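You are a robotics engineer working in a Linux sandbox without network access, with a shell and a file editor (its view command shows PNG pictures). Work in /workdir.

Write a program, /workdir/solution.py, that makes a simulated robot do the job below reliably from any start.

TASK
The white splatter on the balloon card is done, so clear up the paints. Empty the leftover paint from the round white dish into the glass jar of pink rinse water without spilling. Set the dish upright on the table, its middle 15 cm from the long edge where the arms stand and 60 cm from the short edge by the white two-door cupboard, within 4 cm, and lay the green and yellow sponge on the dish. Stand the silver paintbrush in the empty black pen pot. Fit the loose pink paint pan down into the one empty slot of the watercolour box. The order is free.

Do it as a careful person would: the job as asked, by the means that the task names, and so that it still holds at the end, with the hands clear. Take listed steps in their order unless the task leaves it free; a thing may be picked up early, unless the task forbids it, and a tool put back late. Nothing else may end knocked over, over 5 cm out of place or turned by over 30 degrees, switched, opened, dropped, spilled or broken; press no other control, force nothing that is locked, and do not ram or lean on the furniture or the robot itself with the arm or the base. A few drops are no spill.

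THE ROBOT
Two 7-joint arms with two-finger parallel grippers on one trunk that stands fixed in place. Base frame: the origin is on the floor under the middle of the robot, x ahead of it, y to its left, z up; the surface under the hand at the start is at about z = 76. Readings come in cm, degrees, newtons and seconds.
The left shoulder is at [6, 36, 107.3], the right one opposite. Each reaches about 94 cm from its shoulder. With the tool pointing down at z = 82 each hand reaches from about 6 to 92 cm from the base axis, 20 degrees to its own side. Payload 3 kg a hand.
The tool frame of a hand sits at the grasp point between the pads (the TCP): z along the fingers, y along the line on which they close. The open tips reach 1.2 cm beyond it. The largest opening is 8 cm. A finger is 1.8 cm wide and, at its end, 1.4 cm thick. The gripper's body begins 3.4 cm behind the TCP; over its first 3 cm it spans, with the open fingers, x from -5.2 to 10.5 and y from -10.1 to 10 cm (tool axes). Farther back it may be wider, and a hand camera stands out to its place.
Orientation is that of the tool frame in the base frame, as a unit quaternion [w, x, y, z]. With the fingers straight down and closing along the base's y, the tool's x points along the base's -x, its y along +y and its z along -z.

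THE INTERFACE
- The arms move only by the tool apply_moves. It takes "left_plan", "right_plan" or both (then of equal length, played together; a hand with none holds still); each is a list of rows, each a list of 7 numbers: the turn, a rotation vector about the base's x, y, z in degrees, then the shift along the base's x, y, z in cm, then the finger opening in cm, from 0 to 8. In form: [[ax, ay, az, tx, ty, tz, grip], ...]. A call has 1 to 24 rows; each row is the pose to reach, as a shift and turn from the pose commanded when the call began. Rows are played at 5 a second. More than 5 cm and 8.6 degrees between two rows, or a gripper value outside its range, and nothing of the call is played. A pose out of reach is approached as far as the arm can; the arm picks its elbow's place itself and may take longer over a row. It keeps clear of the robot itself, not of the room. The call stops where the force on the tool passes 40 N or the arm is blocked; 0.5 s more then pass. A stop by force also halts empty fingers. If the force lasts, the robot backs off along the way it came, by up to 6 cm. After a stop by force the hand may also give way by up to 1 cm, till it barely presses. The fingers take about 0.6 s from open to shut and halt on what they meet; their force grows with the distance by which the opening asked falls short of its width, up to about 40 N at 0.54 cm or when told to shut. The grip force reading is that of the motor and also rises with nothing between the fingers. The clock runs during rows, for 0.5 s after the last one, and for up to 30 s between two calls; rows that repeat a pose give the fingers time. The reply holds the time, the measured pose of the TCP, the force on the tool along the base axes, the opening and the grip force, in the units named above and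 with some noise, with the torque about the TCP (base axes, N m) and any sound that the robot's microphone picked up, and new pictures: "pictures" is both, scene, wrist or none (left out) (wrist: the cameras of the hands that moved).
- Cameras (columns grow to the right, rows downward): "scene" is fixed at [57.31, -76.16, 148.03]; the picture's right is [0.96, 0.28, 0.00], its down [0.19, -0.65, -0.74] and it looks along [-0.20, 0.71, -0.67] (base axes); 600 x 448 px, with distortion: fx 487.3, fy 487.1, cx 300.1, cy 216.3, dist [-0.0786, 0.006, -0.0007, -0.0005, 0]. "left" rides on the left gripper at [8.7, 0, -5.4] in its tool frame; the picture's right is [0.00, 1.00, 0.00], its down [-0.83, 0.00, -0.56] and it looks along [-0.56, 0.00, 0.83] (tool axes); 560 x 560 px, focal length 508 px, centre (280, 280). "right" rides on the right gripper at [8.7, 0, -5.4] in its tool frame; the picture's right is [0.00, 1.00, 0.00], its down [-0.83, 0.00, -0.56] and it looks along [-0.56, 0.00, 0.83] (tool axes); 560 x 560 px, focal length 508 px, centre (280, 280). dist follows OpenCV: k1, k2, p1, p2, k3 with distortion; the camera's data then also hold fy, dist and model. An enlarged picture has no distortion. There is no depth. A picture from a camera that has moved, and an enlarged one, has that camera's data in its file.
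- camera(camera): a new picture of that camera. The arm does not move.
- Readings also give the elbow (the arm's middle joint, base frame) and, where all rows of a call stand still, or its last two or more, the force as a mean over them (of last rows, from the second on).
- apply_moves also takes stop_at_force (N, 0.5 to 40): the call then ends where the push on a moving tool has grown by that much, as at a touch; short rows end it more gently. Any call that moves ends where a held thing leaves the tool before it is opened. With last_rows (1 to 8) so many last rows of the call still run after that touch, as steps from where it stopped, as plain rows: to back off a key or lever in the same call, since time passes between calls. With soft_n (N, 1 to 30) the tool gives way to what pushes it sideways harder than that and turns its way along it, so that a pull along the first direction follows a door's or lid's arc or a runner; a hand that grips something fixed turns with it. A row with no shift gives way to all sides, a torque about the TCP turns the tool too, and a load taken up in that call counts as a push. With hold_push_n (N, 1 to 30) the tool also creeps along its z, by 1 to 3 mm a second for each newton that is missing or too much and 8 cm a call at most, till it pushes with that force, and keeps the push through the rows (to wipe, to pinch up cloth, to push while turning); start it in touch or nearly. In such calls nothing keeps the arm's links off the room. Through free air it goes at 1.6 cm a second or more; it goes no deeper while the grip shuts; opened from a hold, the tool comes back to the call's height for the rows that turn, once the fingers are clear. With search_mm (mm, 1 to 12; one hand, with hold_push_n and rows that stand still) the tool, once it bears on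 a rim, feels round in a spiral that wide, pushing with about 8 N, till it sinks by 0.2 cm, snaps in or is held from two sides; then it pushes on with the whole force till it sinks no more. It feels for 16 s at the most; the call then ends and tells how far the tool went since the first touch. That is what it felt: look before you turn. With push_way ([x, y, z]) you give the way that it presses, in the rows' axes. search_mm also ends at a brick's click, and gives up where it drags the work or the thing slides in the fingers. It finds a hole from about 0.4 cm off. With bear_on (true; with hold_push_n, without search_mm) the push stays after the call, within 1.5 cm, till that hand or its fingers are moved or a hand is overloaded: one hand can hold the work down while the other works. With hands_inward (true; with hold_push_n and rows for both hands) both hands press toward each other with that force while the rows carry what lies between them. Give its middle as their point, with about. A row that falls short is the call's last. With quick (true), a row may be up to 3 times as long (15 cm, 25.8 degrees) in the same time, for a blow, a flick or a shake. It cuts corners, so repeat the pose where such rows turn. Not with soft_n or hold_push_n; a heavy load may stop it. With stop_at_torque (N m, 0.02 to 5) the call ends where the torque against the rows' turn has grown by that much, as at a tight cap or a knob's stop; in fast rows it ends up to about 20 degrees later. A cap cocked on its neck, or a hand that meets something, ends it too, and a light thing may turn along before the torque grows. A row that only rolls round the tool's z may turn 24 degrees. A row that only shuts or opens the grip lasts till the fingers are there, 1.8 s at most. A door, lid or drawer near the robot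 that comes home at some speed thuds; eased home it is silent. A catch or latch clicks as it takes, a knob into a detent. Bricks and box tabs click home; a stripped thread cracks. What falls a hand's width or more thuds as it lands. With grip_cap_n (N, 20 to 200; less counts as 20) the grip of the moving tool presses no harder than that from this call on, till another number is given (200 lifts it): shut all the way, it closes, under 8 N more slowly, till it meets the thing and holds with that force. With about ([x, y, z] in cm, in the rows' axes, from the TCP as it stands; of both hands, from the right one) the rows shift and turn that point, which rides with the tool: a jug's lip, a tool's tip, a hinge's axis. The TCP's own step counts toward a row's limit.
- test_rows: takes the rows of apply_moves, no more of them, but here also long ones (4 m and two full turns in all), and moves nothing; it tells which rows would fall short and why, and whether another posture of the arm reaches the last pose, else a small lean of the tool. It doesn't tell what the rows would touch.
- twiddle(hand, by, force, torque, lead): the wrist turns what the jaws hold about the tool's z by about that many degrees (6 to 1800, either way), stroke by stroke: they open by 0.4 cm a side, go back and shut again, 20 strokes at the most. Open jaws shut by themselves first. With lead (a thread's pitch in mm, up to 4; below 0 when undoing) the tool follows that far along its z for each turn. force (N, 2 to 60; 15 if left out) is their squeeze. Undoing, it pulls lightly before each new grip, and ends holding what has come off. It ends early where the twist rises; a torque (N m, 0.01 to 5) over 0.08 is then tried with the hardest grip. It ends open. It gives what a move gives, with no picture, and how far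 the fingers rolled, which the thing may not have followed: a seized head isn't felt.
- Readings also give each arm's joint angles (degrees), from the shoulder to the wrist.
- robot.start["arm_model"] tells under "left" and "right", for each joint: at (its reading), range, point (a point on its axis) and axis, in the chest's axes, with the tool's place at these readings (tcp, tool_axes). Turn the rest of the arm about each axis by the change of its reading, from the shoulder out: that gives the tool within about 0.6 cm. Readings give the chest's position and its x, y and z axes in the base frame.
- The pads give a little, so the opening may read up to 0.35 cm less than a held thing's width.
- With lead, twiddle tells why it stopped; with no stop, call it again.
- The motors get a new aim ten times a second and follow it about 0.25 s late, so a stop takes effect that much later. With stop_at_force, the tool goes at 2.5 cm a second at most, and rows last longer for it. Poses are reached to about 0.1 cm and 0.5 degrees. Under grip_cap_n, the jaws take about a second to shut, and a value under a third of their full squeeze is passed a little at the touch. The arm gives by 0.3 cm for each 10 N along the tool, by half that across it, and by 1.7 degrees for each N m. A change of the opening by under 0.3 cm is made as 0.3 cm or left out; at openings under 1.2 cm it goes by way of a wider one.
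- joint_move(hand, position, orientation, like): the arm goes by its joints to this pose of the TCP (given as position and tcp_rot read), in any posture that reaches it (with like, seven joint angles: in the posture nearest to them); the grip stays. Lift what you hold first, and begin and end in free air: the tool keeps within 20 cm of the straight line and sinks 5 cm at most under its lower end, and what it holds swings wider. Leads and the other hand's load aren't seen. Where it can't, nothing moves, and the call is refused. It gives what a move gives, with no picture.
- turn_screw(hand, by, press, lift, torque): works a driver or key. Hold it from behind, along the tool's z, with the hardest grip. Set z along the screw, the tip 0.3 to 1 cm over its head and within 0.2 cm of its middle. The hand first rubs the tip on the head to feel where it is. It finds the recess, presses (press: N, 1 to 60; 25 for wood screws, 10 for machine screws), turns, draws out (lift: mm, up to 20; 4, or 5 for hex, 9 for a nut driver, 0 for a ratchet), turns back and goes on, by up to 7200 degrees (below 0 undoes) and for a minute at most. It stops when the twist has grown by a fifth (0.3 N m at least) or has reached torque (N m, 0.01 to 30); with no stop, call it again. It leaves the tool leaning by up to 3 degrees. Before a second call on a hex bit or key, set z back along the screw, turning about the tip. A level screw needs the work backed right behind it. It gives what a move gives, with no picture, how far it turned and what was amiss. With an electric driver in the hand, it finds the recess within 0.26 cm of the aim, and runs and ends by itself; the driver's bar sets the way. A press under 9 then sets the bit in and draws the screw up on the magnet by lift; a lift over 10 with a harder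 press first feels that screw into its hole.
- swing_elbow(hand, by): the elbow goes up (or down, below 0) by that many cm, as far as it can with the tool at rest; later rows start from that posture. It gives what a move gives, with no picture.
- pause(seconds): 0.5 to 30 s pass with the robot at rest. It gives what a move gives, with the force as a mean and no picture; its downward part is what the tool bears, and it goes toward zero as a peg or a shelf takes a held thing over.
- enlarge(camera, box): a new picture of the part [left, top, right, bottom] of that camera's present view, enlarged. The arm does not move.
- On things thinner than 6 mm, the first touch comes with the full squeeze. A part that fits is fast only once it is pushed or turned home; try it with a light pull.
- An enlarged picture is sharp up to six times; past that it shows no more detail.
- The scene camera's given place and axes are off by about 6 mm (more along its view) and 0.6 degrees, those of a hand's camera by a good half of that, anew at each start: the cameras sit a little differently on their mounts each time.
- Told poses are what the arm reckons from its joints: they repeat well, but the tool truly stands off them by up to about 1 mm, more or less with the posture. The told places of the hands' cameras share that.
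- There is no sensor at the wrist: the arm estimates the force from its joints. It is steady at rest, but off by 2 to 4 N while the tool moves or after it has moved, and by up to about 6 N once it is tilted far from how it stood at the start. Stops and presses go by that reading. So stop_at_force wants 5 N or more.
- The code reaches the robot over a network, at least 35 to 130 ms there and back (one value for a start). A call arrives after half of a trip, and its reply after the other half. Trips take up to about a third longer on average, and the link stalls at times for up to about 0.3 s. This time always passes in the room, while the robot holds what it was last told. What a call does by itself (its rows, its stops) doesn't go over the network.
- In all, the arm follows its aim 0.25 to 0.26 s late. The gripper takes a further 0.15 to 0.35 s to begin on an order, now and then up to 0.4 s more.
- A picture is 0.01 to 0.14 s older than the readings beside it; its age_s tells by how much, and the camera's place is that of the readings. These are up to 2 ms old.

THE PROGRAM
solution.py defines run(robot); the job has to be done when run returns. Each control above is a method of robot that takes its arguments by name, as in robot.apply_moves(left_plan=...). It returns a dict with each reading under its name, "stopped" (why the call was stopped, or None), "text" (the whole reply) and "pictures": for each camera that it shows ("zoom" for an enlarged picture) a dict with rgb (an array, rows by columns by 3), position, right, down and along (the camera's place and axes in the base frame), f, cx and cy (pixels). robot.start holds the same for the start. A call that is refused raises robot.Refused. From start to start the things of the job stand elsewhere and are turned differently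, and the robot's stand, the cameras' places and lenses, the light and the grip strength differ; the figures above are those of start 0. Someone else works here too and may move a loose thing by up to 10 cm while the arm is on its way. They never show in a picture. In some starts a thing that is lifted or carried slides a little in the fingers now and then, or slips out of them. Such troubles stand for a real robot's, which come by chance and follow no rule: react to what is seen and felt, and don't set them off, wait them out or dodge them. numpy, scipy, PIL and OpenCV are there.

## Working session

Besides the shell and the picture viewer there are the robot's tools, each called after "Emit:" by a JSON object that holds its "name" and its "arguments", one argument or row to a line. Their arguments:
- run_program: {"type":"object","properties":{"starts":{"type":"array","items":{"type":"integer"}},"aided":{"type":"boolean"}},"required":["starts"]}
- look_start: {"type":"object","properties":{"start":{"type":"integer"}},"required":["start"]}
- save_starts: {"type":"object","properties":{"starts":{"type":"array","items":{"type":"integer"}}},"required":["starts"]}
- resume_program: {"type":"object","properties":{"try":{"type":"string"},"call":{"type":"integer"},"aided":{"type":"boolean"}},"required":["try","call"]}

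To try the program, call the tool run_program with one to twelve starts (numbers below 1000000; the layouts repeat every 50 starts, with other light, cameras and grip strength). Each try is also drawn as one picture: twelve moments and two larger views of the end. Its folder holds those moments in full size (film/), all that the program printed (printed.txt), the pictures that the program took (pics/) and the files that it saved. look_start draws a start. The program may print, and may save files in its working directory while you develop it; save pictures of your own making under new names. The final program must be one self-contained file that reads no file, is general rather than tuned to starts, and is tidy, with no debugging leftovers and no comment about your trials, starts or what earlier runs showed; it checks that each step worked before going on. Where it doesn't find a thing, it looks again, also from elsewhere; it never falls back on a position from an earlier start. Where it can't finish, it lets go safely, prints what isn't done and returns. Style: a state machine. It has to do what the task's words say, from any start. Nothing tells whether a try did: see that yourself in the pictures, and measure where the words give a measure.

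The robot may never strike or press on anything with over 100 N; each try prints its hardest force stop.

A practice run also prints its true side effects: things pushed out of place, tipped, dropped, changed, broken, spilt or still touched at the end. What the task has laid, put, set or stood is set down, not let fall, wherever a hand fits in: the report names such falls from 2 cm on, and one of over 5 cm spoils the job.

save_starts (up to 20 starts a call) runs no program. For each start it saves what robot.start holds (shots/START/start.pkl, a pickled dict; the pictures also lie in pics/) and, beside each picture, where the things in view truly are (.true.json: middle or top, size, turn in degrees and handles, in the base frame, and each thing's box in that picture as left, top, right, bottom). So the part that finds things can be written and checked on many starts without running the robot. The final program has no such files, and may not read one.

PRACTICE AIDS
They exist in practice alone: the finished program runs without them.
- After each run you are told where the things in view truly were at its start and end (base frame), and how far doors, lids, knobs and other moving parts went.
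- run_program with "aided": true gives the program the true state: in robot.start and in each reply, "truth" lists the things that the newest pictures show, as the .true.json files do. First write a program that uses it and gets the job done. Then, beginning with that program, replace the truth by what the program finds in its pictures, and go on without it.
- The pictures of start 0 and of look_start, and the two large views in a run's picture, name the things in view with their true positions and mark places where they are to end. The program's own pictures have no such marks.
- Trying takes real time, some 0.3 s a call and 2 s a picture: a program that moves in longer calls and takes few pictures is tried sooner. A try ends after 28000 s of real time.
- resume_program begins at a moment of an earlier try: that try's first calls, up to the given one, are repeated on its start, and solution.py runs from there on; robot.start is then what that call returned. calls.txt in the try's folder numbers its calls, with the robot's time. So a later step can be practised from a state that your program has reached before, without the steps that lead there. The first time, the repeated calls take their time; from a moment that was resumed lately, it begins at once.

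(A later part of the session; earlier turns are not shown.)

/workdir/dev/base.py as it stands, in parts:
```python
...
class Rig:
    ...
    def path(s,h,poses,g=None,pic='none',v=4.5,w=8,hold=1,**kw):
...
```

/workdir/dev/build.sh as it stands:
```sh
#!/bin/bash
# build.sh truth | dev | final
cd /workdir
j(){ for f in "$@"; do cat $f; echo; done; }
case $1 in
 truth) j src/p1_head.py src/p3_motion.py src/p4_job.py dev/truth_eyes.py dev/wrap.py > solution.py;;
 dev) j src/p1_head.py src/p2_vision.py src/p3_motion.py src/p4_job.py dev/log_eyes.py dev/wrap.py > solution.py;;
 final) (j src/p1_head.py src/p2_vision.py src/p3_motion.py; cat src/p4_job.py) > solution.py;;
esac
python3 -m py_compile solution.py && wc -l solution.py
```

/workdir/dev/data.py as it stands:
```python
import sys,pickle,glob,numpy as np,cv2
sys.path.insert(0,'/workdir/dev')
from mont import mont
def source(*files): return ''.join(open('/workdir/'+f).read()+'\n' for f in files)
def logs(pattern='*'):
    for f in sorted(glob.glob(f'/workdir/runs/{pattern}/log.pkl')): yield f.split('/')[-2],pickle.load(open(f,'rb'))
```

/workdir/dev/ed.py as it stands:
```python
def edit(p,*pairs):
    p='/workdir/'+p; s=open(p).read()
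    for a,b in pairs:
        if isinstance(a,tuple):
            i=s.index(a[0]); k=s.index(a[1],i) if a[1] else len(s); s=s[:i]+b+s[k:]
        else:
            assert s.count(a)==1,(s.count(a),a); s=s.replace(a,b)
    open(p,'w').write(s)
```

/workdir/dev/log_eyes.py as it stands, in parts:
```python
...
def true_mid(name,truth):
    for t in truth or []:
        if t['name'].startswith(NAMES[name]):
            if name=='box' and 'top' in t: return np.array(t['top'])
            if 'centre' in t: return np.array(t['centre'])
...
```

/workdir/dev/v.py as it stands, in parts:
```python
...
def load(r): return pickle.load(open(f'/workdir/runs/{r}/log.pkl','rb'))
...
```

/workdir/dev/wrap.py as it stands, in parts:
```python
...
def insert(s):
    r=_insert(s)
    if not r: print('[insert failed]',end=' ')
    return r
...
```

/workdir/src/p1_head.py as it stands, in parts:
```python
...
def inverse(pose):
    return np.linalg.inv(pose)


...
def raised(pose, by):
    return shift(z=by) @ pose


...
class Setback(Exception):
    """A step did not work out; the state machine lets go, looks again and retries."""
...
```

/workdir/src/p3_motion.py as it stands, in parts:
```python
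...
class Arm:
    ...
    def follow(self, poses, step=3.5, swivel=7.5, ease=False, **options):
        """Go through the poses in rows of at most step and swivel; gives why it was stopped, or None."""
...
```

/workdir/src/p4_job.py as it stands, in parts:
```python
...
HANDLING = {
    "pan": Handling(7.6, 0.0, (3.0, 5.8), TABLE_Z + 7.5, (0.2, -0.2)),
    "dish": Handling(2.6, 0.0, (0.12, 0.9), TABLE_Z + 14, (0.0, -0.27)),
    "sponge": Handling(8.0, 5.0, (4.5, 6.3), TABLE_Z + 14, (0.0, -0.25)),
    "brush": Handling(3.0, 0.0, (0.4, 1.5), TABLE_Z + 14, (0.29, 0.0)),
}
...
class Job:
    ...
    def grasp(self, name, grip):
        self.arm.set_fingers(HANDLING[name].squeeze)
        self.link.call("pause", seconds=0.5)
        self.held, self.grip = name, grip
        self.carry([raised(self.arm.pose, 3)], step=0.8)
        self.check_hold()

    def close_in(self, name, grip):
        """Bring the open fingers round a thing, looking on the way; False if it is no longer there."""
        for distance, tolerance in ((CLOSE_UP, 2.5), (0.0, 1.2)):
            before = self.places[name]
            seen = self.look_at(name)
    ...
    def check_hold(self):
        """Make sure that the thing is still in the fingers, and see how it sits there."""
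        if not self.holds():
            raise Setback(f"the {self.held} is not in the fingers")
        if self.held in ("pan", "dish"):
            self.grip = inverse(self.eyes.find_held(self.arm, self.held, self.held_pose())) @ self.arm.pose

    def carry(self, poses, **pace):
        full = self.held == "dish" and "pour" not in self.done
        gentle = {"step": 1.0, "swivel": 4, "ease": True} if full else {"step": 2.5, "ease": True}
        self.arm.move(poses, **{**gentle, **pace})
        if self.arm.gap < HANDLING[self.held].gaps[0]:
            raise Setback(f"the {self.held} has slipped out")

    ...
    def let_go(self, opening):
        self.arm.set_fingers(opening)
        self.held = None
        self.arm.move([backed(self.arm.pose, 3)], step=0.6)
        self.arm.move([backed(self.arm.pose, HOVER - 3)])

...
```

```bash
cd /workdir; cat src/p2_vision.py
```

```text
# ======================================================================== vision

# What a thing looks like, in its own frame. The outline has a row (point, tangent, offset to the right)
# for each spot on an edge; a patch is (such rows, picture layer, weight). A match needs `enough` score.
Model = namedtuple("Model", "outline patches enough")
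Match = namedtuple("Match", "score pose")
score_of = attrgetter("score")

# Colour layers: middle hue, half width, least and most saturation.
TINTS = {"pink": (332, 20, 0.24, 1), "rinse": (355, 24, 0.08, 0.42), "red": (8, 26, 0.35, 1),
         "yellow": (48, 17, 0.35, 1), "green": (120, 32, 0.17, 1), "mint": (172, 20, 0.3, 1),
         "blue": (225, 24, 0.3, 1), "glass": (150, 40, 0.02, 0.25), "wood": (34, 22, 0.12, 0.6),
         "grey": (0, 999, -1, 0.15)}
WASHED_OUT = {"pink": (-10, 10, -0.15), "wood": (10, 10, -0.09)}    # what glare does to the first three
# The pans of the box by their layers, row by row from the empty slot.
PALETTE = (("", "green", "yellow", "red", "red"), ("", "mint", "mint", "dark", ""),
           ("", "dark", "blue", "dark", "blue"), ("", "dark", "dark", "red", "yellow"))
# The brush's radius along its length, from the end of the handle.
BRUSH_PROFILE = ((0, 3.4, 6.4, 9.4, 12, 15.4, 16.4, 19.6, 20.3, BRUSH_LENGTH),
                 (0.17, 0.3, 0.42, 0.5, 0.53, 0.47, 0.44, 0.27, 0.31, 0.04))
# The dish's outer radius at heights from its foot.
DISH_PROFILE = ((0, 0.3, 0.8, 1.4, 2, DISH_HEIGHT), (2.5, 2.97, 3.32, 3.77, 4.05, DISH_RADIUS))
PAINT_HALF = (1.52, 2.59)


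def circle(radius, z, count=40):
    angle = np.linspace(0, 2 * np.pi, count, endpoint=False)
    cosine, sine, zero = np.cos(angle), np.sin(angle), np.zeros(count)
    return np.column_stack([radius * cosine, radius * sine, zero + z, -sine, cosine, zero, zero])


def line(start, end, count):
    way = np.subtract(end, start)
    shares = (np.arange(count)[:, None] + 0.5) / count
    return np.column_stack([start + shares * way, np.tile(way / np.linalg.norm(way), (count, 1)), np.zeros(count)])


def rectangle(half, z, grow=0.0, count=10, middle=(0, 0)):
    corners = [(middle[0] + i * (half[0] + grow), middle[1] + k * (half[1] + grow), z)
               for i, k in ((1, 1), (-1, 1), (-1, -1), (1, -1), (1, 1))]
    return np.vstack([line(start, end, count) for start, end in zip(corners, corners[1:])])


def flanks(start, end, count, share=1.0):
    """Both sides of a stretch of the brush, at a share of its radius."""
    rows = np.vstack([line((start, 0, 0), (end, 0, 0), count), line((end, 0, 0), (start, 0, 0), count)])
    rows[:, 6] = share * np.interp(rows[:, 0], *BRUSH_PROFILE)
    return rows


def slab_model(half, z, layer, darkness, enough):
    """A flat top of one colour."""
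    inside = np.vstack([rectangle(half, z, -0.35, 6), rectangle(np.multiply(half, 0.4), z, 0, 2)])
    outline = rectangle(half, z)
    return Model(outline, [(inside, layer, 0.5), (rectangle(half, z, 0.45, 6), layer, -0.7),
                           (inside, "dark", darkness), (outline, "rise", -0.3)], enough)


def rims_model(middles, z, layer, enough):
    """Pans by the step from their paint to their white rim; the first has this colour."""
    rims = np.vstack([rectangle(PAINT_HALF, z, 0, 16, middle) for middle in middles])
    paint = rectangle(PAINT_HALF, z, -0.6, 4, middles[0])
    return Model(rims[::4], [(rims, "rise", -2.0), (paint, layer, 1.0)], enough)


def box_model():
    """The grid of pans and their colours, in the frame of the empty slot."""
    cells = {(-row * PAN_PITCH[0], column * PAN_PITCH[1]): layer
             for row, layers in enumerate(PALETTE) for column, layer in enumerate(layers)}
    patches = [(np.vstack([rectangle(PAINT_HALF, 0, -0.7, 1, middle) for middle in cells if cells[middle] == layer]),
                layer, 0.06 * count) for layer, count in Counter(cells.values()).items() if layer]
    return Model(np.vstack([rectangle(PAINT_HALF, 0, 0.1, 2, middle) for middle in cells]), patches, 1.1)


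def corner_model():
    """The corner of the grey table top, where both edges end, with the wooden floor round it."""
    def edges(inward, count):
        point = (inward, -inward, 0)
        return np.vstack([line(point, (12, -inward, 0), count), line((inward, -12, 0), point, count)])

    inside = np.vstack([edges(1.5, 6), line((3, -3, 0), (12, -12, 0), 6)])
    floor = np.vstack([line((-1.3, 1.3, 0), (12, 1.3, 0), 12), line((-1.3, -3.5, 0), (-1.3, 0, 0), 8)])
    beyond = np.vstack([line((0, 1, 0), (0, 7, 0), 8), line((-4, 0, 0), (-1, 0, 0), 4)])
    return Model(edges(0, 20), [(inside, "grey", 0.3), (inside, "wood", -0.8), (floor, "wood", 0.7),
                                (floor, "dark", -0.6), (beyond, "edges", -0.5)], 1.14)


def fingers_model(gap):
    """The fingers' camera side, with the seam between the dark pad and the bright metal."""
    def both(start, end, count):
        start, end = np.add([start, end], (0, gap / 2, 0))
        return np.vstack([line(start, end, count), line(end * (1, -1, 1), start * (1, -1, 1), count)])

    seam = np.vstack([both((0.9, 0.93, -0.65), (0.9, 0.93, 0.8), 12), both((0, 0.83, -0.67), (0.9, 0.83, -0.67), 4)])
    outline = [both((0.9, 0.1, 0.88), (0.9, 1.35, 0.88), 12), both((0.9, 0.15, -0.67), (0.9, 0.9, -0.67), 6),
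               both((0.9, 1.42, -0.65), (0.9, 1.42, 0.8), 6)]
    return Model(np.vstack([seam, *outline]), [(seam, "rise", -0.6)], 0.85)


def held_dish_model(picture, pose):
    """The dish's rim, and the silhouette of its belly as it shows at this pose."""
    rim = circle(DISH_RADIUS, DISH_HEIGHT, 120)
    wall = np.vstack([circle(np.interp(z, *DISH_PROFILE), z, 120) for z in np.linspace(0, DISH_HEIGHT, 28)])
    hull = wall[cv2.convexHull(picture.pixels(carry(pose, wall[:, :3])).astype(np.float32), returnPoints=False)[:, 0]]
    return Model(np.vstack([rim, circle(DISH_RADIUS - 0.25, DISH_HEIGHT, 60)]),
                 [(rim, "rise", 0.3), (hull[hull[:, 2] < DISH_HEIGHT], "edges", 0.7)], 0.45)


MODELS = {
    "corner": corner_model(),
    "box": box_model(),
    "jar": Model(np.vstack([circle(JAR_NECK_RADIUS, JAR_HEIGHT, 50), circle(JAR_RADIUS - 0.1, 0.4, 20)]),
                 [(np.vstack([circle(3.3, 1, 14), circle(3.3, 3.5, 14), circle(1.5, 2, 6)]), "rinse", 1.0),
                  (circle(5.6, 2, 20), "rinse", -0.5), (circle(3.68, 9.7, 30), "glass", 0.4)], 1.05),
    "pot": Model(np.vstack([circle(POT_RADIUS - 0.1, POT_HEIGHT - 0.1, 50), circle(POT_RADIUS - 0.1, 0.3, 25)]),
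                 [(circle(POT_RADIUS - 0.15, POT_HEIGHT - 0.1, 24), "light", -0.25),
                  (circle(2.6, 0.4, 12), "light", -0.2), (circle(5.2, POT_HEIGHT, 16), "light", 0.3),
                  (circle(3, 4, 16), "grey", 0.2)], 0.75),
    "dish": Model(circle(DISH_RADIUS, DISH_HEIGHT, 60),
                  [(circle(DISH_RADIUS, DISH_HEIGHT, 60), "rise", 0.6), (circle(3.3, DISH_HEIGHT, 16), "light", 0.1),
                   (circle(1.6, DISH_HEIGHT, 8), "light", 0.1), (circle(5.2, DISH_HEIGHT, 16), "light", -0.2),
                   (circle(2.8, DISH_HEIGHT, 16), "grey", 0.2)], 1.35),
    "sponge": slab_model(np.divide(SPONGE_SIZE[:2], 2), SPONGE_SIZE[2], "green", 0.1, 0.92),
    "pan": slab_model(PAINT_HALF, PAN_SIZE[2], "pink", -0.5, 1.08),
    "brush": Model(flanks(0, BRUSH_LENGTH, 42),
                   [(flanks(0, 15, 30), "rise", 0.6), (flanks(0, 2.5, 6), "rise", 0.2),
                    (flanks(-2.8, -0.3, 6), "rise", -0.2), (flanks(0, 15, 14, 0.4), "grey", 0.2),
                    (flanks(-1, 4, 6, 5), "grey", 0.3), (flanks(0, 12, 14, 3), "dark", -0.5)], 1.2),
}
HELD_PAN = rims_model([(0, 0)], PAN_SIZE[2], "pink", 2.2)
STANDING_BRUSH = Model(flanks(0, 19, 40), [(flanks(0, 15, 30), "rise", 0.6)], 0.88)
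BESIDE_SLOT = rims_model([(-row * PAN_PITCH[0], column * PAN_PITCH[1])
                          for row, column in ((0, 1), (0, 2), (1, 1), (1, 2), (2, 0), (2, 1))], 0, "green", 2.8)
# Points whose hull holds a thing, or a finger beside the middle of its pad.
BODIES = {"pan": list(product((-1.7, 1.7), (-2.8, 2.8), (0, PAN_SIZE[2]))),
          "sponge": list(product((-4.9, 4.9), (-3.4, 3.4), (0, SPONGE_SIZE[2]))),
          "brush": [*product((0, 17), (-0.6, 0.6), (-0.6, 0.6)), *product((BRUSH_LENGTH,), (-0.3, 0.3), (0,))],
          "dish": np.vstack([circle(4.5, DISH_HEIGHT), circle(3.3, 0)])[:, :3],
          "jar": np.vstack([circle(4.6, JAR_HEIGHT), circle(4.6, 0)])[:, :3],
          "pot": np.vstack([circle(4.3, POT_HEIGHT), circle(4.3, 0)])[:, :3]}
FINGER = np.array([(x, y, z) for x in (-1.1, 1.1)
                   for y, z in ((0.45, 1.4), (1.5, 1.4), (0.45, -1.6), (1.9, -1.6), (1.3, -3.4), (3.6, -3.4))])
# How each thing is searched for: its colour, the point that has this colour, and the yaws to try.
SEARCHES = {"corner": (None, (0, 0, 0), (0,)),
            "box": ("mint", (-PAN_PITCH[0], PAN_PITCH[1], 0), range(0, 360, 6)),
            "pan": ("pink", (0, 0, PAN_SIZE[2]), range(0, 180, 12)),
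            "sponge": ("green", (0, 0, SPONGE_SIZE[2]), range(0, 180, 10)),
            "dish": (None, (0, 0, DISH_HEIGHT), (0,)), "jar": (None, (0, 0, 4), (0,)), "pot": (None, (0, 0, 5), (0,))}


class Picture:
    """A picture in neutral colours, with its camera, and with the parts that are covered."""

    def __init__(self, shot, gains, mount):
        self.rgb = np.minimum(shot["rgb"] * gains / gains.min() / 255, 1).astype(np.float32)
        self.camera = shift(*shot["position"])
        self.camera[:3, :3] = np.column_stack([shot["right"], shot["down"], shot["along"]])
        self.camera = self.camera @ mount
        self.focal, self.centre = shot["f"], np.array([shot["cx"], shot["cy"]])
        self.free = np.ones(self.rgb.shape[:2], np.float32)
        self.layers = {}

    def pixels(self, points):
        local = carry(inverse(self.camera), points)
        return local[:, :2] / np.maximum(local[:, 2:], 1) * self.focal + self.centre

    def silhouette(self, points):
        return cv2.fillConvexPoly(np.zeros_like(self.free), cv2.convexHull(self.pixels(points).astype(np.int32)), 1)

    def cover(self, points):
        self.free *= 1 - self.silhouette(points)

    def cover_fingers(self, arm):
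        for side in (-1, 1):
            self.cover(carry(arm.pose, (FINGER + (0, arm.gap / 2, 0)) * (1, side, 1)))

    def cast(self, pixels, z):
        """Where the rays through these pixels meet the level z."""
        rays = np.column_stack([(pixels - self.centre) / self.focal, np.ones(len(pixels))]) @ self.camera[:3, :3].T
        return place_of(self.camera) + rays * (z - self.camera[2, 3]) / np.minimum(rays[:, 2:], -0.05)

    def project(self, poses, rows):
        """Pixels and edge directions of a model's rows, for a stack of poses."""
        local = (inverse(self.camera) @ poses).astype(np.float32)
        points = rows[:, :3].astype(np.float32) @ local[:, :3, :3].transpose(0, 2, 1) + local[:, None, :3, 3]
        tangents = rows[:, 3:6].astype(np.float32) @ local[:, :3, :3].transpose(0, 2, 1)
        depth = np.maximum(points[..., 2:], 0.5)
        flat = points[..., :2] / depth
        ways = tangents[..., :2] - flat * tangents[..., 2:]
        ways /= np.linalg.norm(ways, axis=-1, keepdims=True) + 1e-6
        flat += ways[..., ::-1] * (-1, 1) * rows[:, 6:] / depth
        return (flat * self.focal + self.centre).astype(np.float32), ways

    def layer(self, name, blur):
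        if (name, blur) not in self.layers:
            if name in ("edges", "rise"):
                image = self.slopes(name, blur)
            else:
                image = cv2.GaussianBlur(self.layer(name, 0), (0, 0), blur / 2) if blur else self.colour(name)
            self.layers[name, blur] = image.astype(np.float32)
        return self.layers[name, blur]

    def colour(self, name):
        smooth = cv2.GaussianBlur(self.rgb, (0, 0), 1)
        if name in ("light", "dark"):
            light = np.tanh(2 * np.log((smooth.mean(2) + 0.01) / np.median(smooth)))
            return light if name == "light" else np.clip(-2 - light / 0.3, 0, 1)
        hue, saturation, value = cv2.split(cv2.cvtColor(smooth, cv2.COLOR_RGB2HSV))
        middle, width, least, most = TINTS[name]
        if name in WASHED_OUT:
            glare = np.clip((value - 0.92) / 0.06, 0, 1)
            middle, width, least = (plain + change * glare for plain, change in zip(TINTS[name], WASHED_OUT[name]))
        inside = np.minimum((width - np.abs(wrap(hue - middle))) / 8,
                            np.minimum(saturation - least, most - saturation) / 0.06)
        return np.clip(inside + 0.5, 0, 1)

    def slopes(self, name, blur):
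        """Edges as the cosine and sine of twice their angle; the rise as the way that has white on its left."""
        scale = max(0.8, blur / 2.5)
        smooth = cv2.GaussianBlur(np.sqrt(self.rgb if name == "edges" else self.rgb.min(2)), (0, 0), scale)
        across, down = (cv2.Sobel(smooth, cv2.CV_32F, i, 1 - i) * scale / 8 for i in (1, 0))
        if name == "edges":
            xx, yy, xy = (across * across).mean(2), (down * down).mean(2), (across * down).mean(2)
            field = np.dstack([yy - xx, -2 * xy]) / (xx + yy + 0.012 ** 2)[..., None]
        else:
            field = np.dstack([-down, across]) / np.sqrt(across ** 2 + down ** 2 + 0.02 ** 2)[..., None]
        return cv2.GaussianBlur(field, (0, 0), 0.6 * blur)

    def scores(self, model, poses, blur, least_seen):
        """How well the model fits at each pose; what is out of sight beyond 1 - least_seen counts against it."""
        total = 0
        for rows, name, weight in [(model.outline, "edges", 1.0), *model.patches]:
            pixels, ways = self.project(poses, rows)
            values = cv2.remap(self.layer(name, blur), pixels, None, cv2.INTER_LINEAR)
            seen = cv2.remap(self.free, pixels, None, cv2.INTER_LINEAR)
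            if name == "edges":
                ways = np.dstack([ways[..., 0] ** 2 - ways[..., 1] ** 2, 2 * ways[..., 0] * ways[..., 1]])
            if values.ndim == 3:
                values = (values * ways).sum(2)
            total += weight * (values * seen).sum(1) / np.maximum(seen.sum(1), least_seen * len(rows))
        return total

    def blur_for(self, length, pose):
        """The blur, a power of two in pixels, that spans about this length at a pose."""
        pixels = length * self.focal / np.linalg.norm(place_of(pose) - place_of(self.camera))
        return int(2 ** np.clip(np.round(np.log2(pixels)), 0, 4))

    def refine(self, model, pose, spreads, pivot, least_seen, rounds=15):
        """The best match near a pose; spreads are the likely shifts and turns in the pivot's axes."""
        random = np.random.default_rng(0)
        mean, spread = np.zeros(6), np.eye(6)
        first_blur = self.blur_for(0.5 * max(spreads[:3]), pivot)

        def stepped(steps):
            moves = np.tile(np.eye(4), (len(steps), 1, 1))
            moves[:, :3, :3] = Rotation.from_rotvec(steps[:, 3:] * spreads[3:], degrees=True).as_matrix()
            moves[:, :3, 3] = steps[:, :3] * spreads[:3]
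            return pivot @ moves @ inverse(pivot) @ pose

        for done in range(rounds):
            blur = max(1, first_blur >> (4 * done // rounds))
            steps = mean + random.normal(size=(250, 6)) @ np.linalg.cholesky(spread).T
            scores = self.scores(model, stepped(steps), blur, least_seen)
            best = steps[np.argsort(0.005 * ((steps * np.sign(spreads)) ** 2).sum(1) - scores)[:20]]
            spread = 0.25 * spread + 0.75 * (best - mean).T @ (best - mean) / len(best) + 1e-6 * np.eye(6)
            mean = best.mean(0)
        return self.match(model, stepped(mean[None])[0], pivot, least_seen)

    def match(self, model, pose, pivot, least_seen):
        return Match(float(self.scores(model, pose[None], self.blur_for(0.07, pivot), least_seen)[0]), pose)

    def best_of(self, model, poses, count, least_seen):
        """The best few of many rough poses, none close to another."""
        chosen = []
        if len(poses):
            blur = self.blur_for(0.35, shift(*self.cast(self.centre[None], TABLE_Z)[0]))
            scores = np.concatenate([self.scores(model, poses[first:first + 2000], blur, least_seen)
                                     for first in range(0, len(poses), 2000)])
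            for pose in poses[np.argsort(-scores)[:300]]:
                gaps = [difference(pose, other) for other in chosen]
                if len(chosen) < count and all(far > 1.5 or angle > 25 for far, angle in gaps):
                    chosen.append(pose)
        return chosen

    def spots(self, z, step, layer=None):
        """A grid of points on the level z, on what has this colour."""
        pixels = max(3, int(step * self.focal / (self.camera[2, 3] - z)))
        wanted = self.free if layer is None else self.free * self.layer(layer, 4)
        rows, columns = np.nonzero(wanted[::pixels, ::pixels] > 0.5)
        points = self.cast(np.column_stack([columns, rows]) * pixels, z)
        return points[np.linalg.norm(points - place_of(self.camera), axis=1) < 90]


def brush_guesses(picture, box):
    """Poses of a brush along the long straight edges of the picture, except those of the box's own grid."""
    grey = (np.sqrt(picture.rgb.min(2)).clip(0, 1) * 255).astype(np.uint8)
    segments = cv2.createLineSegmentDetector().detect(grey)[0]
    poses = []
    for segment, z in product([] if segments is None else segments.reshape(-1, 2, 2), (0.5, 1.2, 2.4)):
        a, b = picture.cast(segment, TABLE_Z + z)
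        yaw = np.degrees(np.arctan2(*(b - a)[1::-1]))
        on_box = distance_to_box(shift(*(a + b) / 2)[None], box)[0] < 1
        if 2.5 < np.linalg.norm(b - a) < BRUSH_LENGTH and (abs(wrap(yaw - yaw_of(box), 90)) > 8 if on_box else z < 2):
            poses += [frame(*start, heading + swerve) @ shift(-back, side)
                      for start, heading in ((a, yaw), (b, yaw + 180)) for back in (0, 2, 4.5, 8, 12)
                      for side, swerve in ((0.25, 2), (-0.25, -2), (0.45, 0), (-0.45, 0))]
    return resting(poses, box, 1.2)


def resting(brushes, box, margin):
    """Brushes with the same ends and headings, lying on the table, on the box, or from the one to the other."""
    flat = np.array([upright(pose, TABLE_Z + 0.2) for pose in brushes]).reshape(-1, 4, 4)
    stations = np.arange(0, BRUSH_LENGTH - 2, 0.25)
    borne = np.array([distance_to_box(flat @ shift(along), box) < margin for along in stations]).T
    poses = []
    for pose, stretch in zip(flat, map(stations.__getitem__, borne)):
        height, slope = 0.0, 0.026
        if len(stretch) and stretch[0] + 1.5 * margin > BRUSH_BALANCE:
            slope = (BOX_HEIGHT + 0.3) / (stretch[0] + 1.5 * margin)
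        elif len(stretch) and stretch[-1] - 1.5 * margin < BRUSH_BALANCE:
            slope = -(BOX_HEIGHT + 0.2) / (BRUSH_LENGTH - stretch[-1] + 1.5 * margin)
            height = -slope * BRUSH_LENGTH
        elif len(stretch):
            height = BOX_HEIGHT
        poses.append(raised(pose, height) @ turn(Y, -np.degrees(slope)))
    return np.array(poses).reshape(-1, 4, 4)


def rough_guesses(picture, name, places):
    """Poses to begin a search from, clear of other things; but the pan may lie on the box, the sponge on the dish."""
    box = places.get("box")
    if name == "brush":
        return brush_guesses(picture, box)
    layer, anchor, yaws = SEARCHES[name]
    turned = np.array([turn(Z, yaw) @ shift(*np.negative(anchor)) for yaw in yaws])
    vessels = [Prism(place, (0, 0), 6, -np.inf, np.inf) for other, place in places.items()
               if other in ("jar", "pot") and other != name]
    stacks = []
    for level in {"box": (BOX_HEIGHT,), "pan": (0, BOX_HEIGHT), "sponge": (0, DISH_HEIGHT)}.get(name, (0,)):
        points = picture.spots(TABLE_Z + level + anchor[2], 0.9 if layer else 0.6, layer)
        poses = np.tile(turned, (len(points), 1, 1))
        poses[:, :3, 3] += np.repeat(points, len(yaws), axis=0)
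        if name == "corner":        # it is near the robot, on its left
            poses = poses[(poses[:, 0, 3] < 44) & (poses[:, 1, 3] > 30)]
        elif name == "pan":
            poses = poses[(distance_to_box(poses, box) <= 0) == (level > 0)]
        elif name != "box":
            poses = poses[(distance_to_box(poses, box) > 2) & (distance_to_prisms(poses[:, :3, 3], vessels) > 0)]
        if name == "sponge" and level and "dish" in places:
            poses = poses[np.linalg.norm(poses[:, :2, 3] - places["dish"][:2, 3], axis=1) < 5]
        stacks.append(poses)
    return np.concatenate(stacks)


def distance_to_box(poses, box):
    outline = [] if box is None else [Prism(box @ shift(*BOX_MIDDLE), BOX_HALF, 0.3, -np.inf, np.inf)]
    return distance_to_prisms(poses[:, :3, 3], outline)


def search(picture, name, least_seen, places, near=None):
    """The best match of a thing that lies on the table, anywhere or near its last place."""
    model, guesses = MODELS[name], rough_guesses(picture, name, places)
    if near is not None:
        guesses = guesses[np.linalg.norm(guesses[:, :2, 3] - near[:2, 3], axis=1) < 12]
    guesses = picture.best_of(model, guesses, 6 if name == "brush" else 4, least_seen)
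    turning = {"corner": 1.5, "box": 2.5, "pan": 5, "sponge": 5, "brush": 1.5}.get(name, 0)
    spreads = (0.6, 0.35, 0, 0, 0, turning) if name == "brush" else (0.45, 0.45, 0.15, 0, 0, turning)

    def refined(guess):
        score, pose = picture.refine(model, guess, spreads, upright(guess, guess[2, 3]), least_seen)
        return Match(score, at_height(pose, guess[2, 3]))

    if near is not None:
        guesses.append(near)
    best = max(map(refined, guesses), key=score_of, default=Match(0.0, None))
    if name == "brush" and best.score:
        return refined(resting([best.pose], places.get("box"), 0.25)[0])
    if name in ("pan", "sponge") and best.score:      # after a fall it may lean against something
        top = best.pose @ shift(*SEARCHES[name][1])
        free = picture.refine(model, best.pose, (0.5, 0.5, 0.8, 10, 10, 4), top, least_seen)
        if is_leaning(best.pose) or is_leaning(free.pose) and free.score > 1.12 * best.score:
            return free
    return best


class Eyes:
    """Finds and checks things with the hands' cameras, and keeps their places up to date."""

    def __init__(self, link, places):
        self.link, self.places, self.gains, self.mounts = link, places, {}, {}

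    def picture(self, arm):
        shot = self.link.call("camera", camera=arm.name)["pictures"][arm.name]
        if arm.name not in self.gains:
            colours = shot["rgb"][::4, ::4].reshape(-1, 3) + 1.0
            greys = colours[(colours.min(1) > 0.72 * colours.max(1)) & (np.abs(colours.mean(1) - 140) < 95)]
            self.gains[arm.name] = 1 / np.median(greys / greys.mean(1, keepdims=True), axis=0)
        arm.dazzled |= bool((shot["rgb"].min(2) > 245).mean() > 0.3)
        picture = Picture(shot, self.gains[arm.name], self.mounts.get(arm.name, shift()))
        picture.cover_fingers(arm)
        return picture

    def calibrate(self, arm):
        """Measure how the camera sits on its mount, from where it sees the half-open fingers."""
        picture, model = self.picture(arm), fingers_model(arm.gap)
        picture.free[:] = 1
        pivot = shift(*place_of(arm.pose) - place_of(picture.camera)) @ picture.camera
        guesses = [pivot @ shift(z=depth) @ inverse(pivot) @ arm.pose for depth in (-0.7, 0, 0.7)]
        score, seen = max((picture.refine(model, guess, (0.3, 0.3, 0.4, 0, 0, 0), pivot, 0.9) for guess in guesses),
                          key=score_of)
        if score > model.enough:
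            self.mounts[arm.name] = shift(*-place_of(inverse(pivot) @ seen))

    def scan(self, pictures, name):
        """Look for a thing anywhere in these pictures; with no place to go by, the match has to be clearer."""
        best = (1.33 if name == "brush" else 1.2) * MODELS[name].enough
        for picture in pictures:
            score, pose = search(picture, name, 0.9, self.places)
            picture.layers.clear()
            if score > best:
                best, self.places[name] = score, pose

    def find(self, picture, name):
        """Look for a thing round its last place; tells whether it is there."""
        before = self.places[name]
        score, pose = search(picture, name, 0.6, self.places, before)
        if score < MODELS[name].enough:
            return False
        turned = yaw_of(pose) - yaw_of(before)
        self.places[name] = pose @ turn(Z, wrap(turned, SYMMETRY.get(name, 360)) - turned)
        return True

    def find_slot(self, picture):
        """Measure the slot closely from the pans beside it; tells whether they are where expected."""
        before = self.places["box"]
        score, pose = picture.refine(BESIDE_SLOT, before, (0.4, 0.4, 0.15, 0, 0, 1), before, 0.15)
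        if score > BESIDE_SLOT.enough:
            self.places["box"] = pose
        return score > BESIDE_SLOT.enough

    def slot_has_stayed(self, picture):
        """Whether the little that shows beside the held pan is still where the slot was measured."""
        slot = self.places["box"]
        score, pose = picture.refine(BESIDE_SLOT, slot, (0.08, 0.08, 0, 0, 0, 0), slot, 0.04)
        return score > 0.65 * BESIDE_SLOT.enough and apart(pose, slot) < 0.3

    def find_held(self, arm, name, expected):
        """The pose of the thing in the fingers; it counts as slid, or as turned, only if that fits better."""
        picture = self.picture(arm)
        model, least_seen, sideways, rocking, gain = ((HELD_PAN, 0.7, 0.3, 0, 1.15) if name == "pan"
                                                      else (held_dish_model(picture, expected), 0.3, 0.04, 1, 1.0))
        slid, turned = (picture.refine(model, expected, (0.35, sideways, 0.35, *turns), arm.pose, least_seen)
                        for turns in ((0, 0, 0), (rocking, 4, rocking)))
        score, pose = turned if turned.score > 1.07 * slid.score else slid
        unmoved = picture.match(model, expected, arm.pose, least_seen).score
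        return pose if score > max(model.enough, gain * unmoved) else expected

    def sponge_is_held(self, arm, expected):
        picture = self.picture(arm)
        body = picture.silhouette(carry(expected, BODIES["sponge"])) > 0
        return (picture.layer("green", 0) + picture.layer("yellow", 0))[body].mean() > 0.55

    def pan_is_in_slot(self, picture):
        """Whether pink paint lies in the slot, in line with the pans beside it."""
        if not (self.find_slot(picture) or self.find(picture, "box") and self.find_slot(picture)):
            return False
        slot = self.places["box"]
        seat = raised(slot, -PAN_SIZE[2])
        score, pan = picture.refine(MODELS["pan"], seat, (0.2, 0.2, 0.4, 3, 3, 2), slot, 0.6)
        return score > MODELS["pan"].enough and difference(pan, seat)[0] < 1.0

    def dish_is_empty(self, picture):
        """Seen from above, a pool of paint is of one colour, but the bare floor of the dish is stained."""
        floor = picture.silhouette(carry(self.places["dish"], circle(2.3, 0.7)[:, :3])) > 0
        colours = cv2.GaussianBlur(picture.rgb, (0, 0), 1.5)[floor]
        warmth = 1 - colours[:, 1:].min(1) / np.maximum(colours[:, 0], 0.01)
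        return np.percentile(warmth, 98) - np.median(warmth) > 0.06

    def sponge_is_laid(self, picture):
        """Whether the sponge lies level at the height of the dish's rim, over the dish."""
        if not self.find(picture, "sponge"):
            return False
        sponge = self.places["sponge"]
        lifted = sponge[2, 3] > TABLE_Z + DISH_HEIGHT / 2
        return lifted and not is_leaning(sponge) and apart(sponge, self.places["dish"]) < 2.5

    def brush_is_stood(self, picture):
        """Whether the brush leans from the floor of the pot against its rim."""
        poses = np.array([upright(self.places["pot"]) @ frame(0, 0, POT_FLOOR + 0.2, yaw) @ shift(-back, side)
                          @ turn(Y, np.degrees(np.arctan2(back + 3.2, POT_HEIGHT - POT_FLOOR)) - 90)
                          for yaw in range(0, 360, 4) for back in (1, 2.2, 3.4) for side in (-1, -0.5, 0, 0.5, 1)])
        return any(picture.refine(STANDING_BRUSH, pose, (0.4, 0.4, 0, 2, 2, 0), upright(pose), 0.6).score
                   > STANDING_BRUSH.enough for pose in picture.best_of(STANDING_BRUSH, poses, 4, 0.6))

    def pot_holds_brush(self, picture):
        return self.find(picture, "pot") and self.brush_is_stood(picture)

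    def has_stayed(self, name, before, now):
        """Whether a fair share of a thing's edges is in the same place in two pictures from one spot."""
        body = before.silhouette(carry(self.places[name], BODIES[name])) * before.free * now.free > 0
        edges, later = before.layer("edges", 1)[body], now.layer("edges", 1)[body]
        return (edges * later).sum() >= 0.5 * (edges * edges).sum()
```

```bash
cd /workdir; cat dev/log_eyes.py dev/wrap.py dev/v.py; ls runs/045_start87; cat runs/045_start87/printed.txt | head -60; df -h /workdir | tail -1
```

```text
import pickle
LOG=[]; JOB=[None]; LAST={}
NAMES={'pan':'rose paint pan','dish':'mixing dish','jar':'rinsing jar','pot':'pen pot','sponge':'sponge','brush':'round paintbrush','box':'slot of the rose','corner':'craft table'}
MIDS={'pan':(0,0,.55),'dish':(0,0,1.35),'sponge':(0,0,1.6),'brush':(11.05,0,0),'jar':(0,0,5),'pot':(0,0,4.9),'box':(0,0,-1.15)}
def true_mid(name,truth):
    for t in truth or []:
        if t['name'].startswith(NAMES[name]):
            if name=='box' and 'top' in t: return np.array(t['top'])
            if 'centre' in t: return np.array(t['centre'])
def off(name,pose,truth):
    c=true_mid(name,truth) if name in MIDS else None
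    return None if c is None or pose is None else (c-carry(pose,MIDS[name])).round(2)
def log_eyes():
    import sys
    _picture=Eyes.picture
    def picture(s,arm):
        call=s.link.call; got=[]
        s.link.call=lambda *a,**k:(got.append(call(*a,**k)),got[-1])[1]
        try: p=_picture(s,arm)
        finally: del s.link.call
        j=JOB[0]; f=sys._getframe(1); by=f.f_code.co_name; by='look_at' if by=='view' else by
        p.entry=dict(mode=by,name=None,pic=got[0]['pictures'][arm.name],tool=arm.pose,gap=arm.gap,joints=arm.joints,arm=arm.name,truth=got[0].get('truth'),call=CALLS[0],
                     held=j.held and (j.held,j.held_pose()),places=dict(s.places),gains=s.gains[arm.name],mount=s.mounts.get(arm.name,shift()),notes=[],fits=[])
        LOG.append(p.entry); return p
    Eyes.picture=picture
    _refine=Picture.refine
    def refine(s,model,*a,**k):
        m=_refine(s,model,*a,**k)
        key=[n for d,pre in((MODELS,''),({'hpan':HELD_PAN,'slot':BESIDE_SLOT,'stand':STANDING_BRUSH},'')) for n,v in((pre+n,v) for n,v in d.items()) if v is model]; key=key[0] if key else 'hdish' if model.enough==.45 else 'fingers'
        if hasattr(s,'entry'): s.entry['fits'].append((key,m.score,m.pose))
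        return m
    Picture.refine=refine
    def wrap_(n):
        f=getattr(Eyes,n)
        def g(s,*a,**k):
            if n=='scan': a=(list(a[0]),a[1])
            r=f(s,*a,**k); e=LOG[-1]; name=[x for x in a if isinstance(x,str)]; name=name[0] if name else None
            e['notes'].append((n,name,r)); e['name']=name or e['name']
            if n in('scan','find'):
                if name not in s.places or r is False: print('[no %s #%d]'%(name,len(LOG)-1),end=' ')
                else:
                    d=[q for q in (off(name,s.places[name],p.entry['truth']) for p in (a[0] if n=='scan' else a[:1])) if q is not None]
                    if d and np.linalg.norm(d[0])>(1.2 if n=='scan' else .8): print('[%s %s off %s #%d]'%(n,name,d[0],len(LOG)-1),end=' ')
            elif n=='find_held':
                d=off(name,r,e['truth'])
                if max(f[1] for f in e['fits'])<(2.2 if name=='pan' else .45): print('[no held %s #%d]'%(name,len(LOG)-1),end=' ')
                elif d is not None and np.linalg.norm(d)>.5: print('[held %s off %s #%d]'%(name,d,len(LOG)-1),end=' ')
            elif n=='find_slot' and r and e['held']:
                d,b=off('pan',e['held'][1],e['truth']),off('box',s.places['box'],e['truth'])
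                if d is not None and b is not None: print('[rel %s]'%(d-b).round(2),end=' ')
            elif n=='calibrate': print('[cam %.2f %s]'%(max(f[1] for f in e['fits']),s.mounts[a[0].name][:3,3].round(1) if a[0].name in s.mounts else None),end=' ')
            elif n=='has_stayed':
                b=a[1].silhouette(carry(s.places[name],BODIES[name]))*a[1].free*a[2].free>0; u,v=a[1].layer('edges',1)[b],a[2].layer('edges',1)[b]
                q=(u*v).sum()/max((u*u).sum(),1e-6); e['ratio']=q
                if q<.7 or b.sum()<100: print('[stay %s %.2f n%d #%d]'%(name,q,b.sum(),len(LOG)-1),end=' ')
            elif not r: print('[%s False #%d]'%(n,len(LOG)-1),end=' ')
            return r
        setattr(Eyes,n,g)
    for n in 'calibrate scan find find_held find_slot slot_has_stayed sponge_is_held pan_is_in_slot dish_is_empty sponge_is_laid brush_is_stood has_stayed'.split(): wrap_(n)
log_eyes()

import pickle, time, traceback
CALLS=[0]
_call=Link.call
def call(self,control,**kw):
    CALLS[0]+=1
    try: r=_call(self,control,**kw)
    except Refusal as e:
        CALLS[0]-=1; print('   refused',control,kw.get('hand'),np.round(kw.get('position',0)),np.round(kw.get('like',0)),str(e)[-60:]); raise
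    if r.get('stopped') and control!='test_rows' and 'as much as was asked' not in r['stopped']: print('   stop @%d'%CALLS[0],control,str(r['stopped'])[:90])
    for l in r['text'].split('\n'):
        if 'sound' in l.lower() or 'hear' in l.lower(): print('   @%d'%CALLS[0],l[:120])
    return r
Link.call=call
def traced(name):
    f=getattr(Job,name)
    def g(self,*a,**k):
        print('@%d:%s%s'%(CALLS[0],name,'-'+a[0] if a and isinstance(a[0],str) else ''),end=' ')
        return f(self,*a,**k)
    setattr(Job,name,g)
for n in 'draw_box return_box free_pan take_pan fit_pan press_pan take_dish pour set_dish take_sponge lay_sponge take_brush stand_brush inspect recover relay park'.split(): traced(n)
def run(robot):
    t=time.time(); c=time.process_time()
    try: JOB[0]=Job(robot); JOB[0].run()
    finally:
        pickle.dump(LOG,open('log.pkl','wb')); print('calls',CALLS[0],'wall %.0f cpu %.0f'%(time.time()-t,time.process_time()-c))
_press=Job.press
def press(s,t,f):
    h=_press(s,t,f); print('[press %.2f]'%h,end=' '); return h
Job.press=press
_insert=Job.insert_pan
def insert(s):
    r=_insert(s)
    if not r: print('[insert failed]',end=' ')
    return r
Job.insert_pan=insert
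"""helpers for logs of runs with the real eyes;  python3 dev/v.py RUN [size idx...]"""
import sys,time; sys.path.insert(0,'/workdir/dev')
from data import *
exec(source('src/p1_head.py','src/p2_vision.py','src/p3_motion.py')+open('/workdir/dev/log_eyes.py').read().split('def log_eyes')[0])
np.set_printoptions(precision=2,suppress=True,linewidth=220)
def model_of(k): return {'fingers':fingers_model(3.5),'slot':BESIDE_SLOT,'stand':STANDING_BRUSH,'hpan':HELD_PAN,'hdish':MODELS['dish']}.get(k) or MODELS[k]
def pic(e,held=False):
    p=Picture(e['pic'],e['gains'],e.get('mount',shift()))
    for s in(-1,1): p.cover(carry(e['tool'],(FINGER+(0,e['gap']/2,0))*(1,s,1)))
    if held and e['held']: p.cover(carry(e['held'][1],BODIES[e['held'][0]]))
    return p
def draw(p,model,pose,im=None,col=(0,255,0)):
    im=(p.rgb.clip(0,1)*255*(0.75+0.25*p.free[...,None])).astype(np.uint8) if im is None else im
    if pose is not None:
        rows=model.outline if len(model.outline)>20 or not model.patches else model.patches[0][0]
        for u in p.project(pose[None],rows)[0][0]:
            if abs(u).max()<2000: cv2.circle(im,(int(u[0]*8),int(u[1]*8)),11,col,-1,cv2.LINE_AA,3)
    return im
def best(e):
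    b={}
    for k,s,pose in e['fits']:
        if k not in b or s>b[k][0]: b[k]=(s,pose)
    return b
def show(L,idx,S=400,out='a',tag=''):
    ims=[]
    for i in idx:
        e=L[i]; p=pic(e); im=draw(p,None,None); txt=f"{tag}{i} {e['mode']}"
        for k,(s,pose) in best(e).items():
            if len(best(e))<4 or s>model_of(k).enough: draw(p,model_of(k),pose,im); txt+=f' {k}{s:.2f}'
        cv2.putText(im,txt,(3,22),0,.7,(255,255,0),2); ims.append(cv2.resize(im,(S,S),interpolation=cv2.INTER_AREA))
    if out: mont(ims,min(len(ims),1700//S),f'/workdir/view/{out}.png')
    return ims
class FakeArm:
    def __init__(s,e): s.e=e; s.name=e['arm']; s.pose=e['tool']; s.gap=e['gap']
class FakeEyes(Eyes):
    def picture(s,arm): return pic(arm.e)
def calibrated(L):
    if 'mount' not in L[0]:
        ey=FakeEyes(None,{})
        for e in L:
            if e['arm'] not in ey.mounts and (2<e['gap']<5.5): ey.calibrate(FakeArm(e))
        for e in L: e['mount']=ey.mounts.get(e['arm'],shift())
    return L
def load(r): return pickle.load(open(f'/workdir/runs/{r}/log.pkl','rb'))
if __name__=='__main__':
    L=load(sys.argv[1])
    if len(sys.argv)==2: print(' '.join(f"{i}@{e['call']}:{e['mode']}/"+','.join(f'{k}{s:.2f}' for k,(s,_) in best(e).items()) for i,e in enumerate(L)))
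    else: show(L,range(len(L)) if sys.argv[3]=='all' else map(int,sys.argv[3:]),int(sys.argv[2]))
calls.txt
film
film.png
log.pkl
printed.txt
solution.py
[cam 1.09 [-0.2  0.1 -0.6]] [cam 1.17 [ 0.1 -0.2 -0.1]] @31:take_pan @45:fit_pan [rel [-0.06  0.01 -0.06]] @62:press_pan [press 0.00] [press -0.02] @75:take_dish @94:pour    stop @96 apply_moves stopped in row 6 (left hand): the held thing left the tool; the commanded pose is now the 
pour: the left arm was stopped: stopped in row 6 (left hand): the held thing left the tool; the commanded pose is now the measured one
@96:recover @100:take_dish @116:pour @140:set_dish @155:take_sponge @166:lay_sponge @182:take_brush @194:stand_brush @210:inspect @231:park calls 236 wall 499 cpu 51
/dev/vda        252G   12G   70G  15% /
```

```bash
cd /workdir; export OMP_NUM_THREADS=1 OPENBLAS_NUM_THREADS=1; cat > dev/slides.py <<'EOF'
import sys,glob,os; sys.path.insert(0,'/workdir/dev')
from v import *
for f in sorted(glob.glob('/workdir/runs/*/log.pkl')):
    r=f.split('/')[-2]
    if r<'023': continue
    try: L=load(r)
    except Exception as e: continue
    out=[];flag=False
    for i,e in enumerate(L):
        if e['mode']=='find_held' and e.get('held') and e['held'][0]=='dish':
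            c=true_mid('dish',e['truth'])
            n=[x for x in e['notes'] if x[0]=='find_held']
            if not n: continue
            est=(inverse(n[0][2])@e['tool'])[2,3]
            tz=None if c is None else e['tool'][2,3]-c[2]+1.35
            out.append('%d:%.2f/%s g%.2f'%(e['call'],est,'-' if tz is None else '%.2f'%tz,e['gap']))
            flag|= est>2.9 or (tz or 0)>2.9
    txt=open(f'/workdir/runs/{r}/printed.txt').read()
    left='pour: the left arm was stopped: stopped in row' in txt or 'pour: the right arm was stopped: stopped in row' in txt or 'dish is not in the fingers' in txt or 'dish has slipped' in txt or 'dish: the left arm' in txt or 'dish: the right arm' in txt
    if flag or left: print(r,'LEFT' if left else '',' '.join(out))
EOF
python3 dev/slides.py
```

```text
023_start27  96:2.55/2.71 g0.43 100:2.59/2.66 g0.43 118:2.55/2.64 g0.40 121:2.56/2.68 g0.40 147:2.66/2.69 g0.30 151:2.50/2.74 g0.30 169:2.50/2.60 g0.30 172:3.03/3.13 g0.26
023_start51 LEFT 75:2.58/2.66 g0.43 98:2.57/2.67 g0.43 104:2.64/2.63 g0.43 122:2.61/2.74 g0.38 126:2.70/2.66 g0.37
023_start57  78:2.53/2.72 g0.29 82:2.87/2.96 g0.26 100:3.22/3.34 g0.21 103:3.21/3.31 g0.21
024_start61  77:2.58/2.69 g0.36 82:2.45/2.77 g0.36 100:2.75/2.93 g0.27 104:3.40/3.46 g0.23
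024_start62  69:2.53/2.78 g0.36 74:2.56/2.63 g0.36 92:2.55/2.73 g0.29 95:2.95/3.07 g0.29
024_start64  75:2.59/2.76 g0.31 80:2.59/2.62 g0.28 98:2.97/3.09 g0.25 101:2.99/3.01 g0.25
026_start102  128:2.79/2.82 g0.36 134:2.94/2.84 g0.36 152:2.98/2.92 g0.36 155:2.67/2.88 g0.36
030_start119  91:2.57/2.70 g0.28 96:2.63/2.65 g0.28 114:3.15/3.09 g0.25 117:3.56/3.94 g0.20
030_start121  103:3.04/3.30 g0.43 108:3.12/3.15 g0.40 126:3.09/3.21 g0.39 129:3.10/3.19 g0.39
030_start128  99:2.65/2.74 g0.30 104:3.26/3.34 g0.22 122:3.19/3.31 g0.19 126:3.20/3.21 g0.19
031_start116  108:2.62/2.73 g0.37 114:2.69/2.74 g0.27 132:3.12/3.34 g0.24 136:3.13/3.23 g0.24
031_start162  96:2.64/2.76 g0.33 101:2.72/2.60 g0.33 119:2.78/2.79 g0.25 122:3.18/3.19 g0.22
032_start163  91:2.54/2.73 g0.46 95:2.68/2.76 g0.42 113:2.67/2.75 g0.38 116:2.98/2.79 g0.34
032_start166 LEFT 87:2.62/2.78 g0.35 111:2.57/2.73 g0.35 117:2.61/2.76 g0.35 135:2.61/2.74 g0.32 139:2.64/2.73 g0.29
032_start173 LEFT 102:2.57/2.66 g0.41 124:2.61/2.77 g0.27 130:2.59/2.72 g0.27 148:2.66/2.64 g0.27 152:2.59/2.61 g0.27
034_start176  103:2.86/3.06 g0.29 109:2.86/2.95 g0.29 127:3.30/3.43 g0.22 131:3.33/3.38 g0.22
045_start207 LEFT 96:2.58/2.68 g0.30 116:2.50/2.68 g0.46 121:2.58/2.55 g0.46 139:2.67/2.64 g0.42 142:2.66/2.71 g0.38
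045_start208  93:2.88/2.81 g0.28 98:2.99/2.90 g0.28 116:2.99/2.84 g0.26 120:2.77/2.90 g0.28
045_start87 LEFT 94:3.16/3.60 g0.41 116:2.50/2.65 g0.43 122:2.47/2.53 g0.43 140:2.53/2.65 g0.43 144:2.52/2.67 g0.43
```

```bash
cd /workdir; cat runs/0[2-4]*/printed.txt | grep -oE "(pan|pour|dish|sponge|brush|inspect|box|survey): [^@\[]{5,70}" | sed -E 's/(left|right)/X/g; s/row [0-9]+/row N/; s/ +$//' | sort | uniq -c | sort -rn | head -50; grep -l "Not done" runs/0[2-4]*/printed.txt
```

```text
     51 brush: the brush is not where it was seen
     41 pan: the pan is not where it was seen
     15 brush: dropped
     14 sponge: dropped
     14 pan: dropped
     12 brush: the brush does not stay where it was seen
      7 pan: the pan does not go into the slot
      7 pan: cannot find the pan
      6 sponge: the sponge is not where it was seen
      6 pour: the dish is not where it was seen
      6 pan: the pan is not down in its slot
      6 brush: there is no spot to lay the brush on
      5 pan: cannot find the corner
      5 brush: the brush has slipped out
      4 sponge: there is no spot to lay the sponge on
      4 sponge: the X arm was stopped: stopped in row N (X hand): the force on t
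      4 pan: there is no spot to lay the pan on
      3 pour: the X arm was stopped: stopped in row N (X hand): the held thin
      3 pan: the pan is not in its slot
      3 pan: the X arm was stopped: stopped in row N (X hand): the held thing
      3 pan: the X arm was stopped: stopped in row N (X hand): the held thi
      2 pour: the X arm was stopped: stopped in row N (X hand): the held thing
      2 pan: the X arm was stopped: stopped in row N (X hand): the held th
      2 pan: no arm can handle the pan where it lies
      2 brush: no arm can handle the brush where it lies
      1 survey: cannot find the corner
      1 sponge: the dish may have been moved
      1 sponge: the dish is no longer where it was
      1 sponge: the dish has been moved
      1 sponge: no arm can handle the sponge where it lies
      1 pour: the X arm was stopped: stopped in row N (X hand): the held thi
      1 pan: the pan does not stay where it was seen
      1 pan: the pan does not go down into its slot
      1 pan: the X arm was stopped: the pose is out of reach
      1 inspect: the pan is not where it was put
      1 dish: paint is X in the dish
      1 brush: the X arm was stopped: the pose is out of reach
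      1 brush: the X arm was stopped: stopped in row N (X hand): the force on
      1 brush: the X arm was stopped: stopped in row N (X hand): the force o
runs/020_start0/printed.txt
runs/026_start102/printed.txt
runs/026_start103/printed.txt
runs/026_start104/printed.txt
runs/026_start107/printed.txt
runs/029_start102/printed.txt
runs/030_start120/printed.txt
runs/031_start27/printed.txt
runs/032_start165/printed.txt
runs/035_start33/printed.txt
runs/035_start39/printed.txt
runs/036_start33/printed.txt
runs/041_start120/printed.txt
runs/041_start180/printed.txt
runs/041_start181/printed.txt
runs/041_start182/printed.txt
runs/041_start183/printed.txt
runs/041_start184/printed.txt
runs/041_start185/printed.txt
runs/041_start186/printed.txt
runs/041_start187/printed.txt
runs/041_start188/printed.txt
runs/041_start204/printed.txt
runs/041_start33/printed.txt
runs/042_start120/printed.txt
runs/042_start184/printed.txt
runs/042_start188/printed.txt
runs/042_start204/printed.txt
runs/042_start205/printed.txt
runs/042_start206/printed.txt
runs/044_start33/printed.txt
```

```bash
cd /workdir/dev; python3 - <<'EOF'
from ed import edit
edit('src/p4_job.py',
('''        self.carry([raised(self.arm.pose, 3)], step=0.8)
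        self.check_hold()
''','''        self.carry([raised(self.arm.pose, 3)], step=0.8)
        self.check_hold()
        if name == "dish" and self.grip[2, 3] > grip[2, 3] + 0.45:
            self.arm.follow([raised(self.arm.pose, -3)], step=0.15, stop_at_force=5)
            self.let_go(HANDLING[name].opening)
            raise Setback("the dish has slid down in the fingers")
'''))
EOF
cd ..; bash dev/build.sh dev; sed -n 325,340p src/p4_job.py
```

```text
1868 solution.py

    def recover(self):
        """Set down what is held, lift the hand clear, and forget where the chore's thing was."""
        if self.held:
            self.link.call("pause", seconds=1)
            self.put_back()
        if self.arm:
            self.back_off()
        self.forget("dish" if self.chore == "pour" else self.chore)
        return self.choose if self.counts["setback",] < SETBACKS else self.park

    def park(self):
        for arm in self.arms.values():
            self.planner.travel(arm, arm.parked, self.obstacles())
        return None
```

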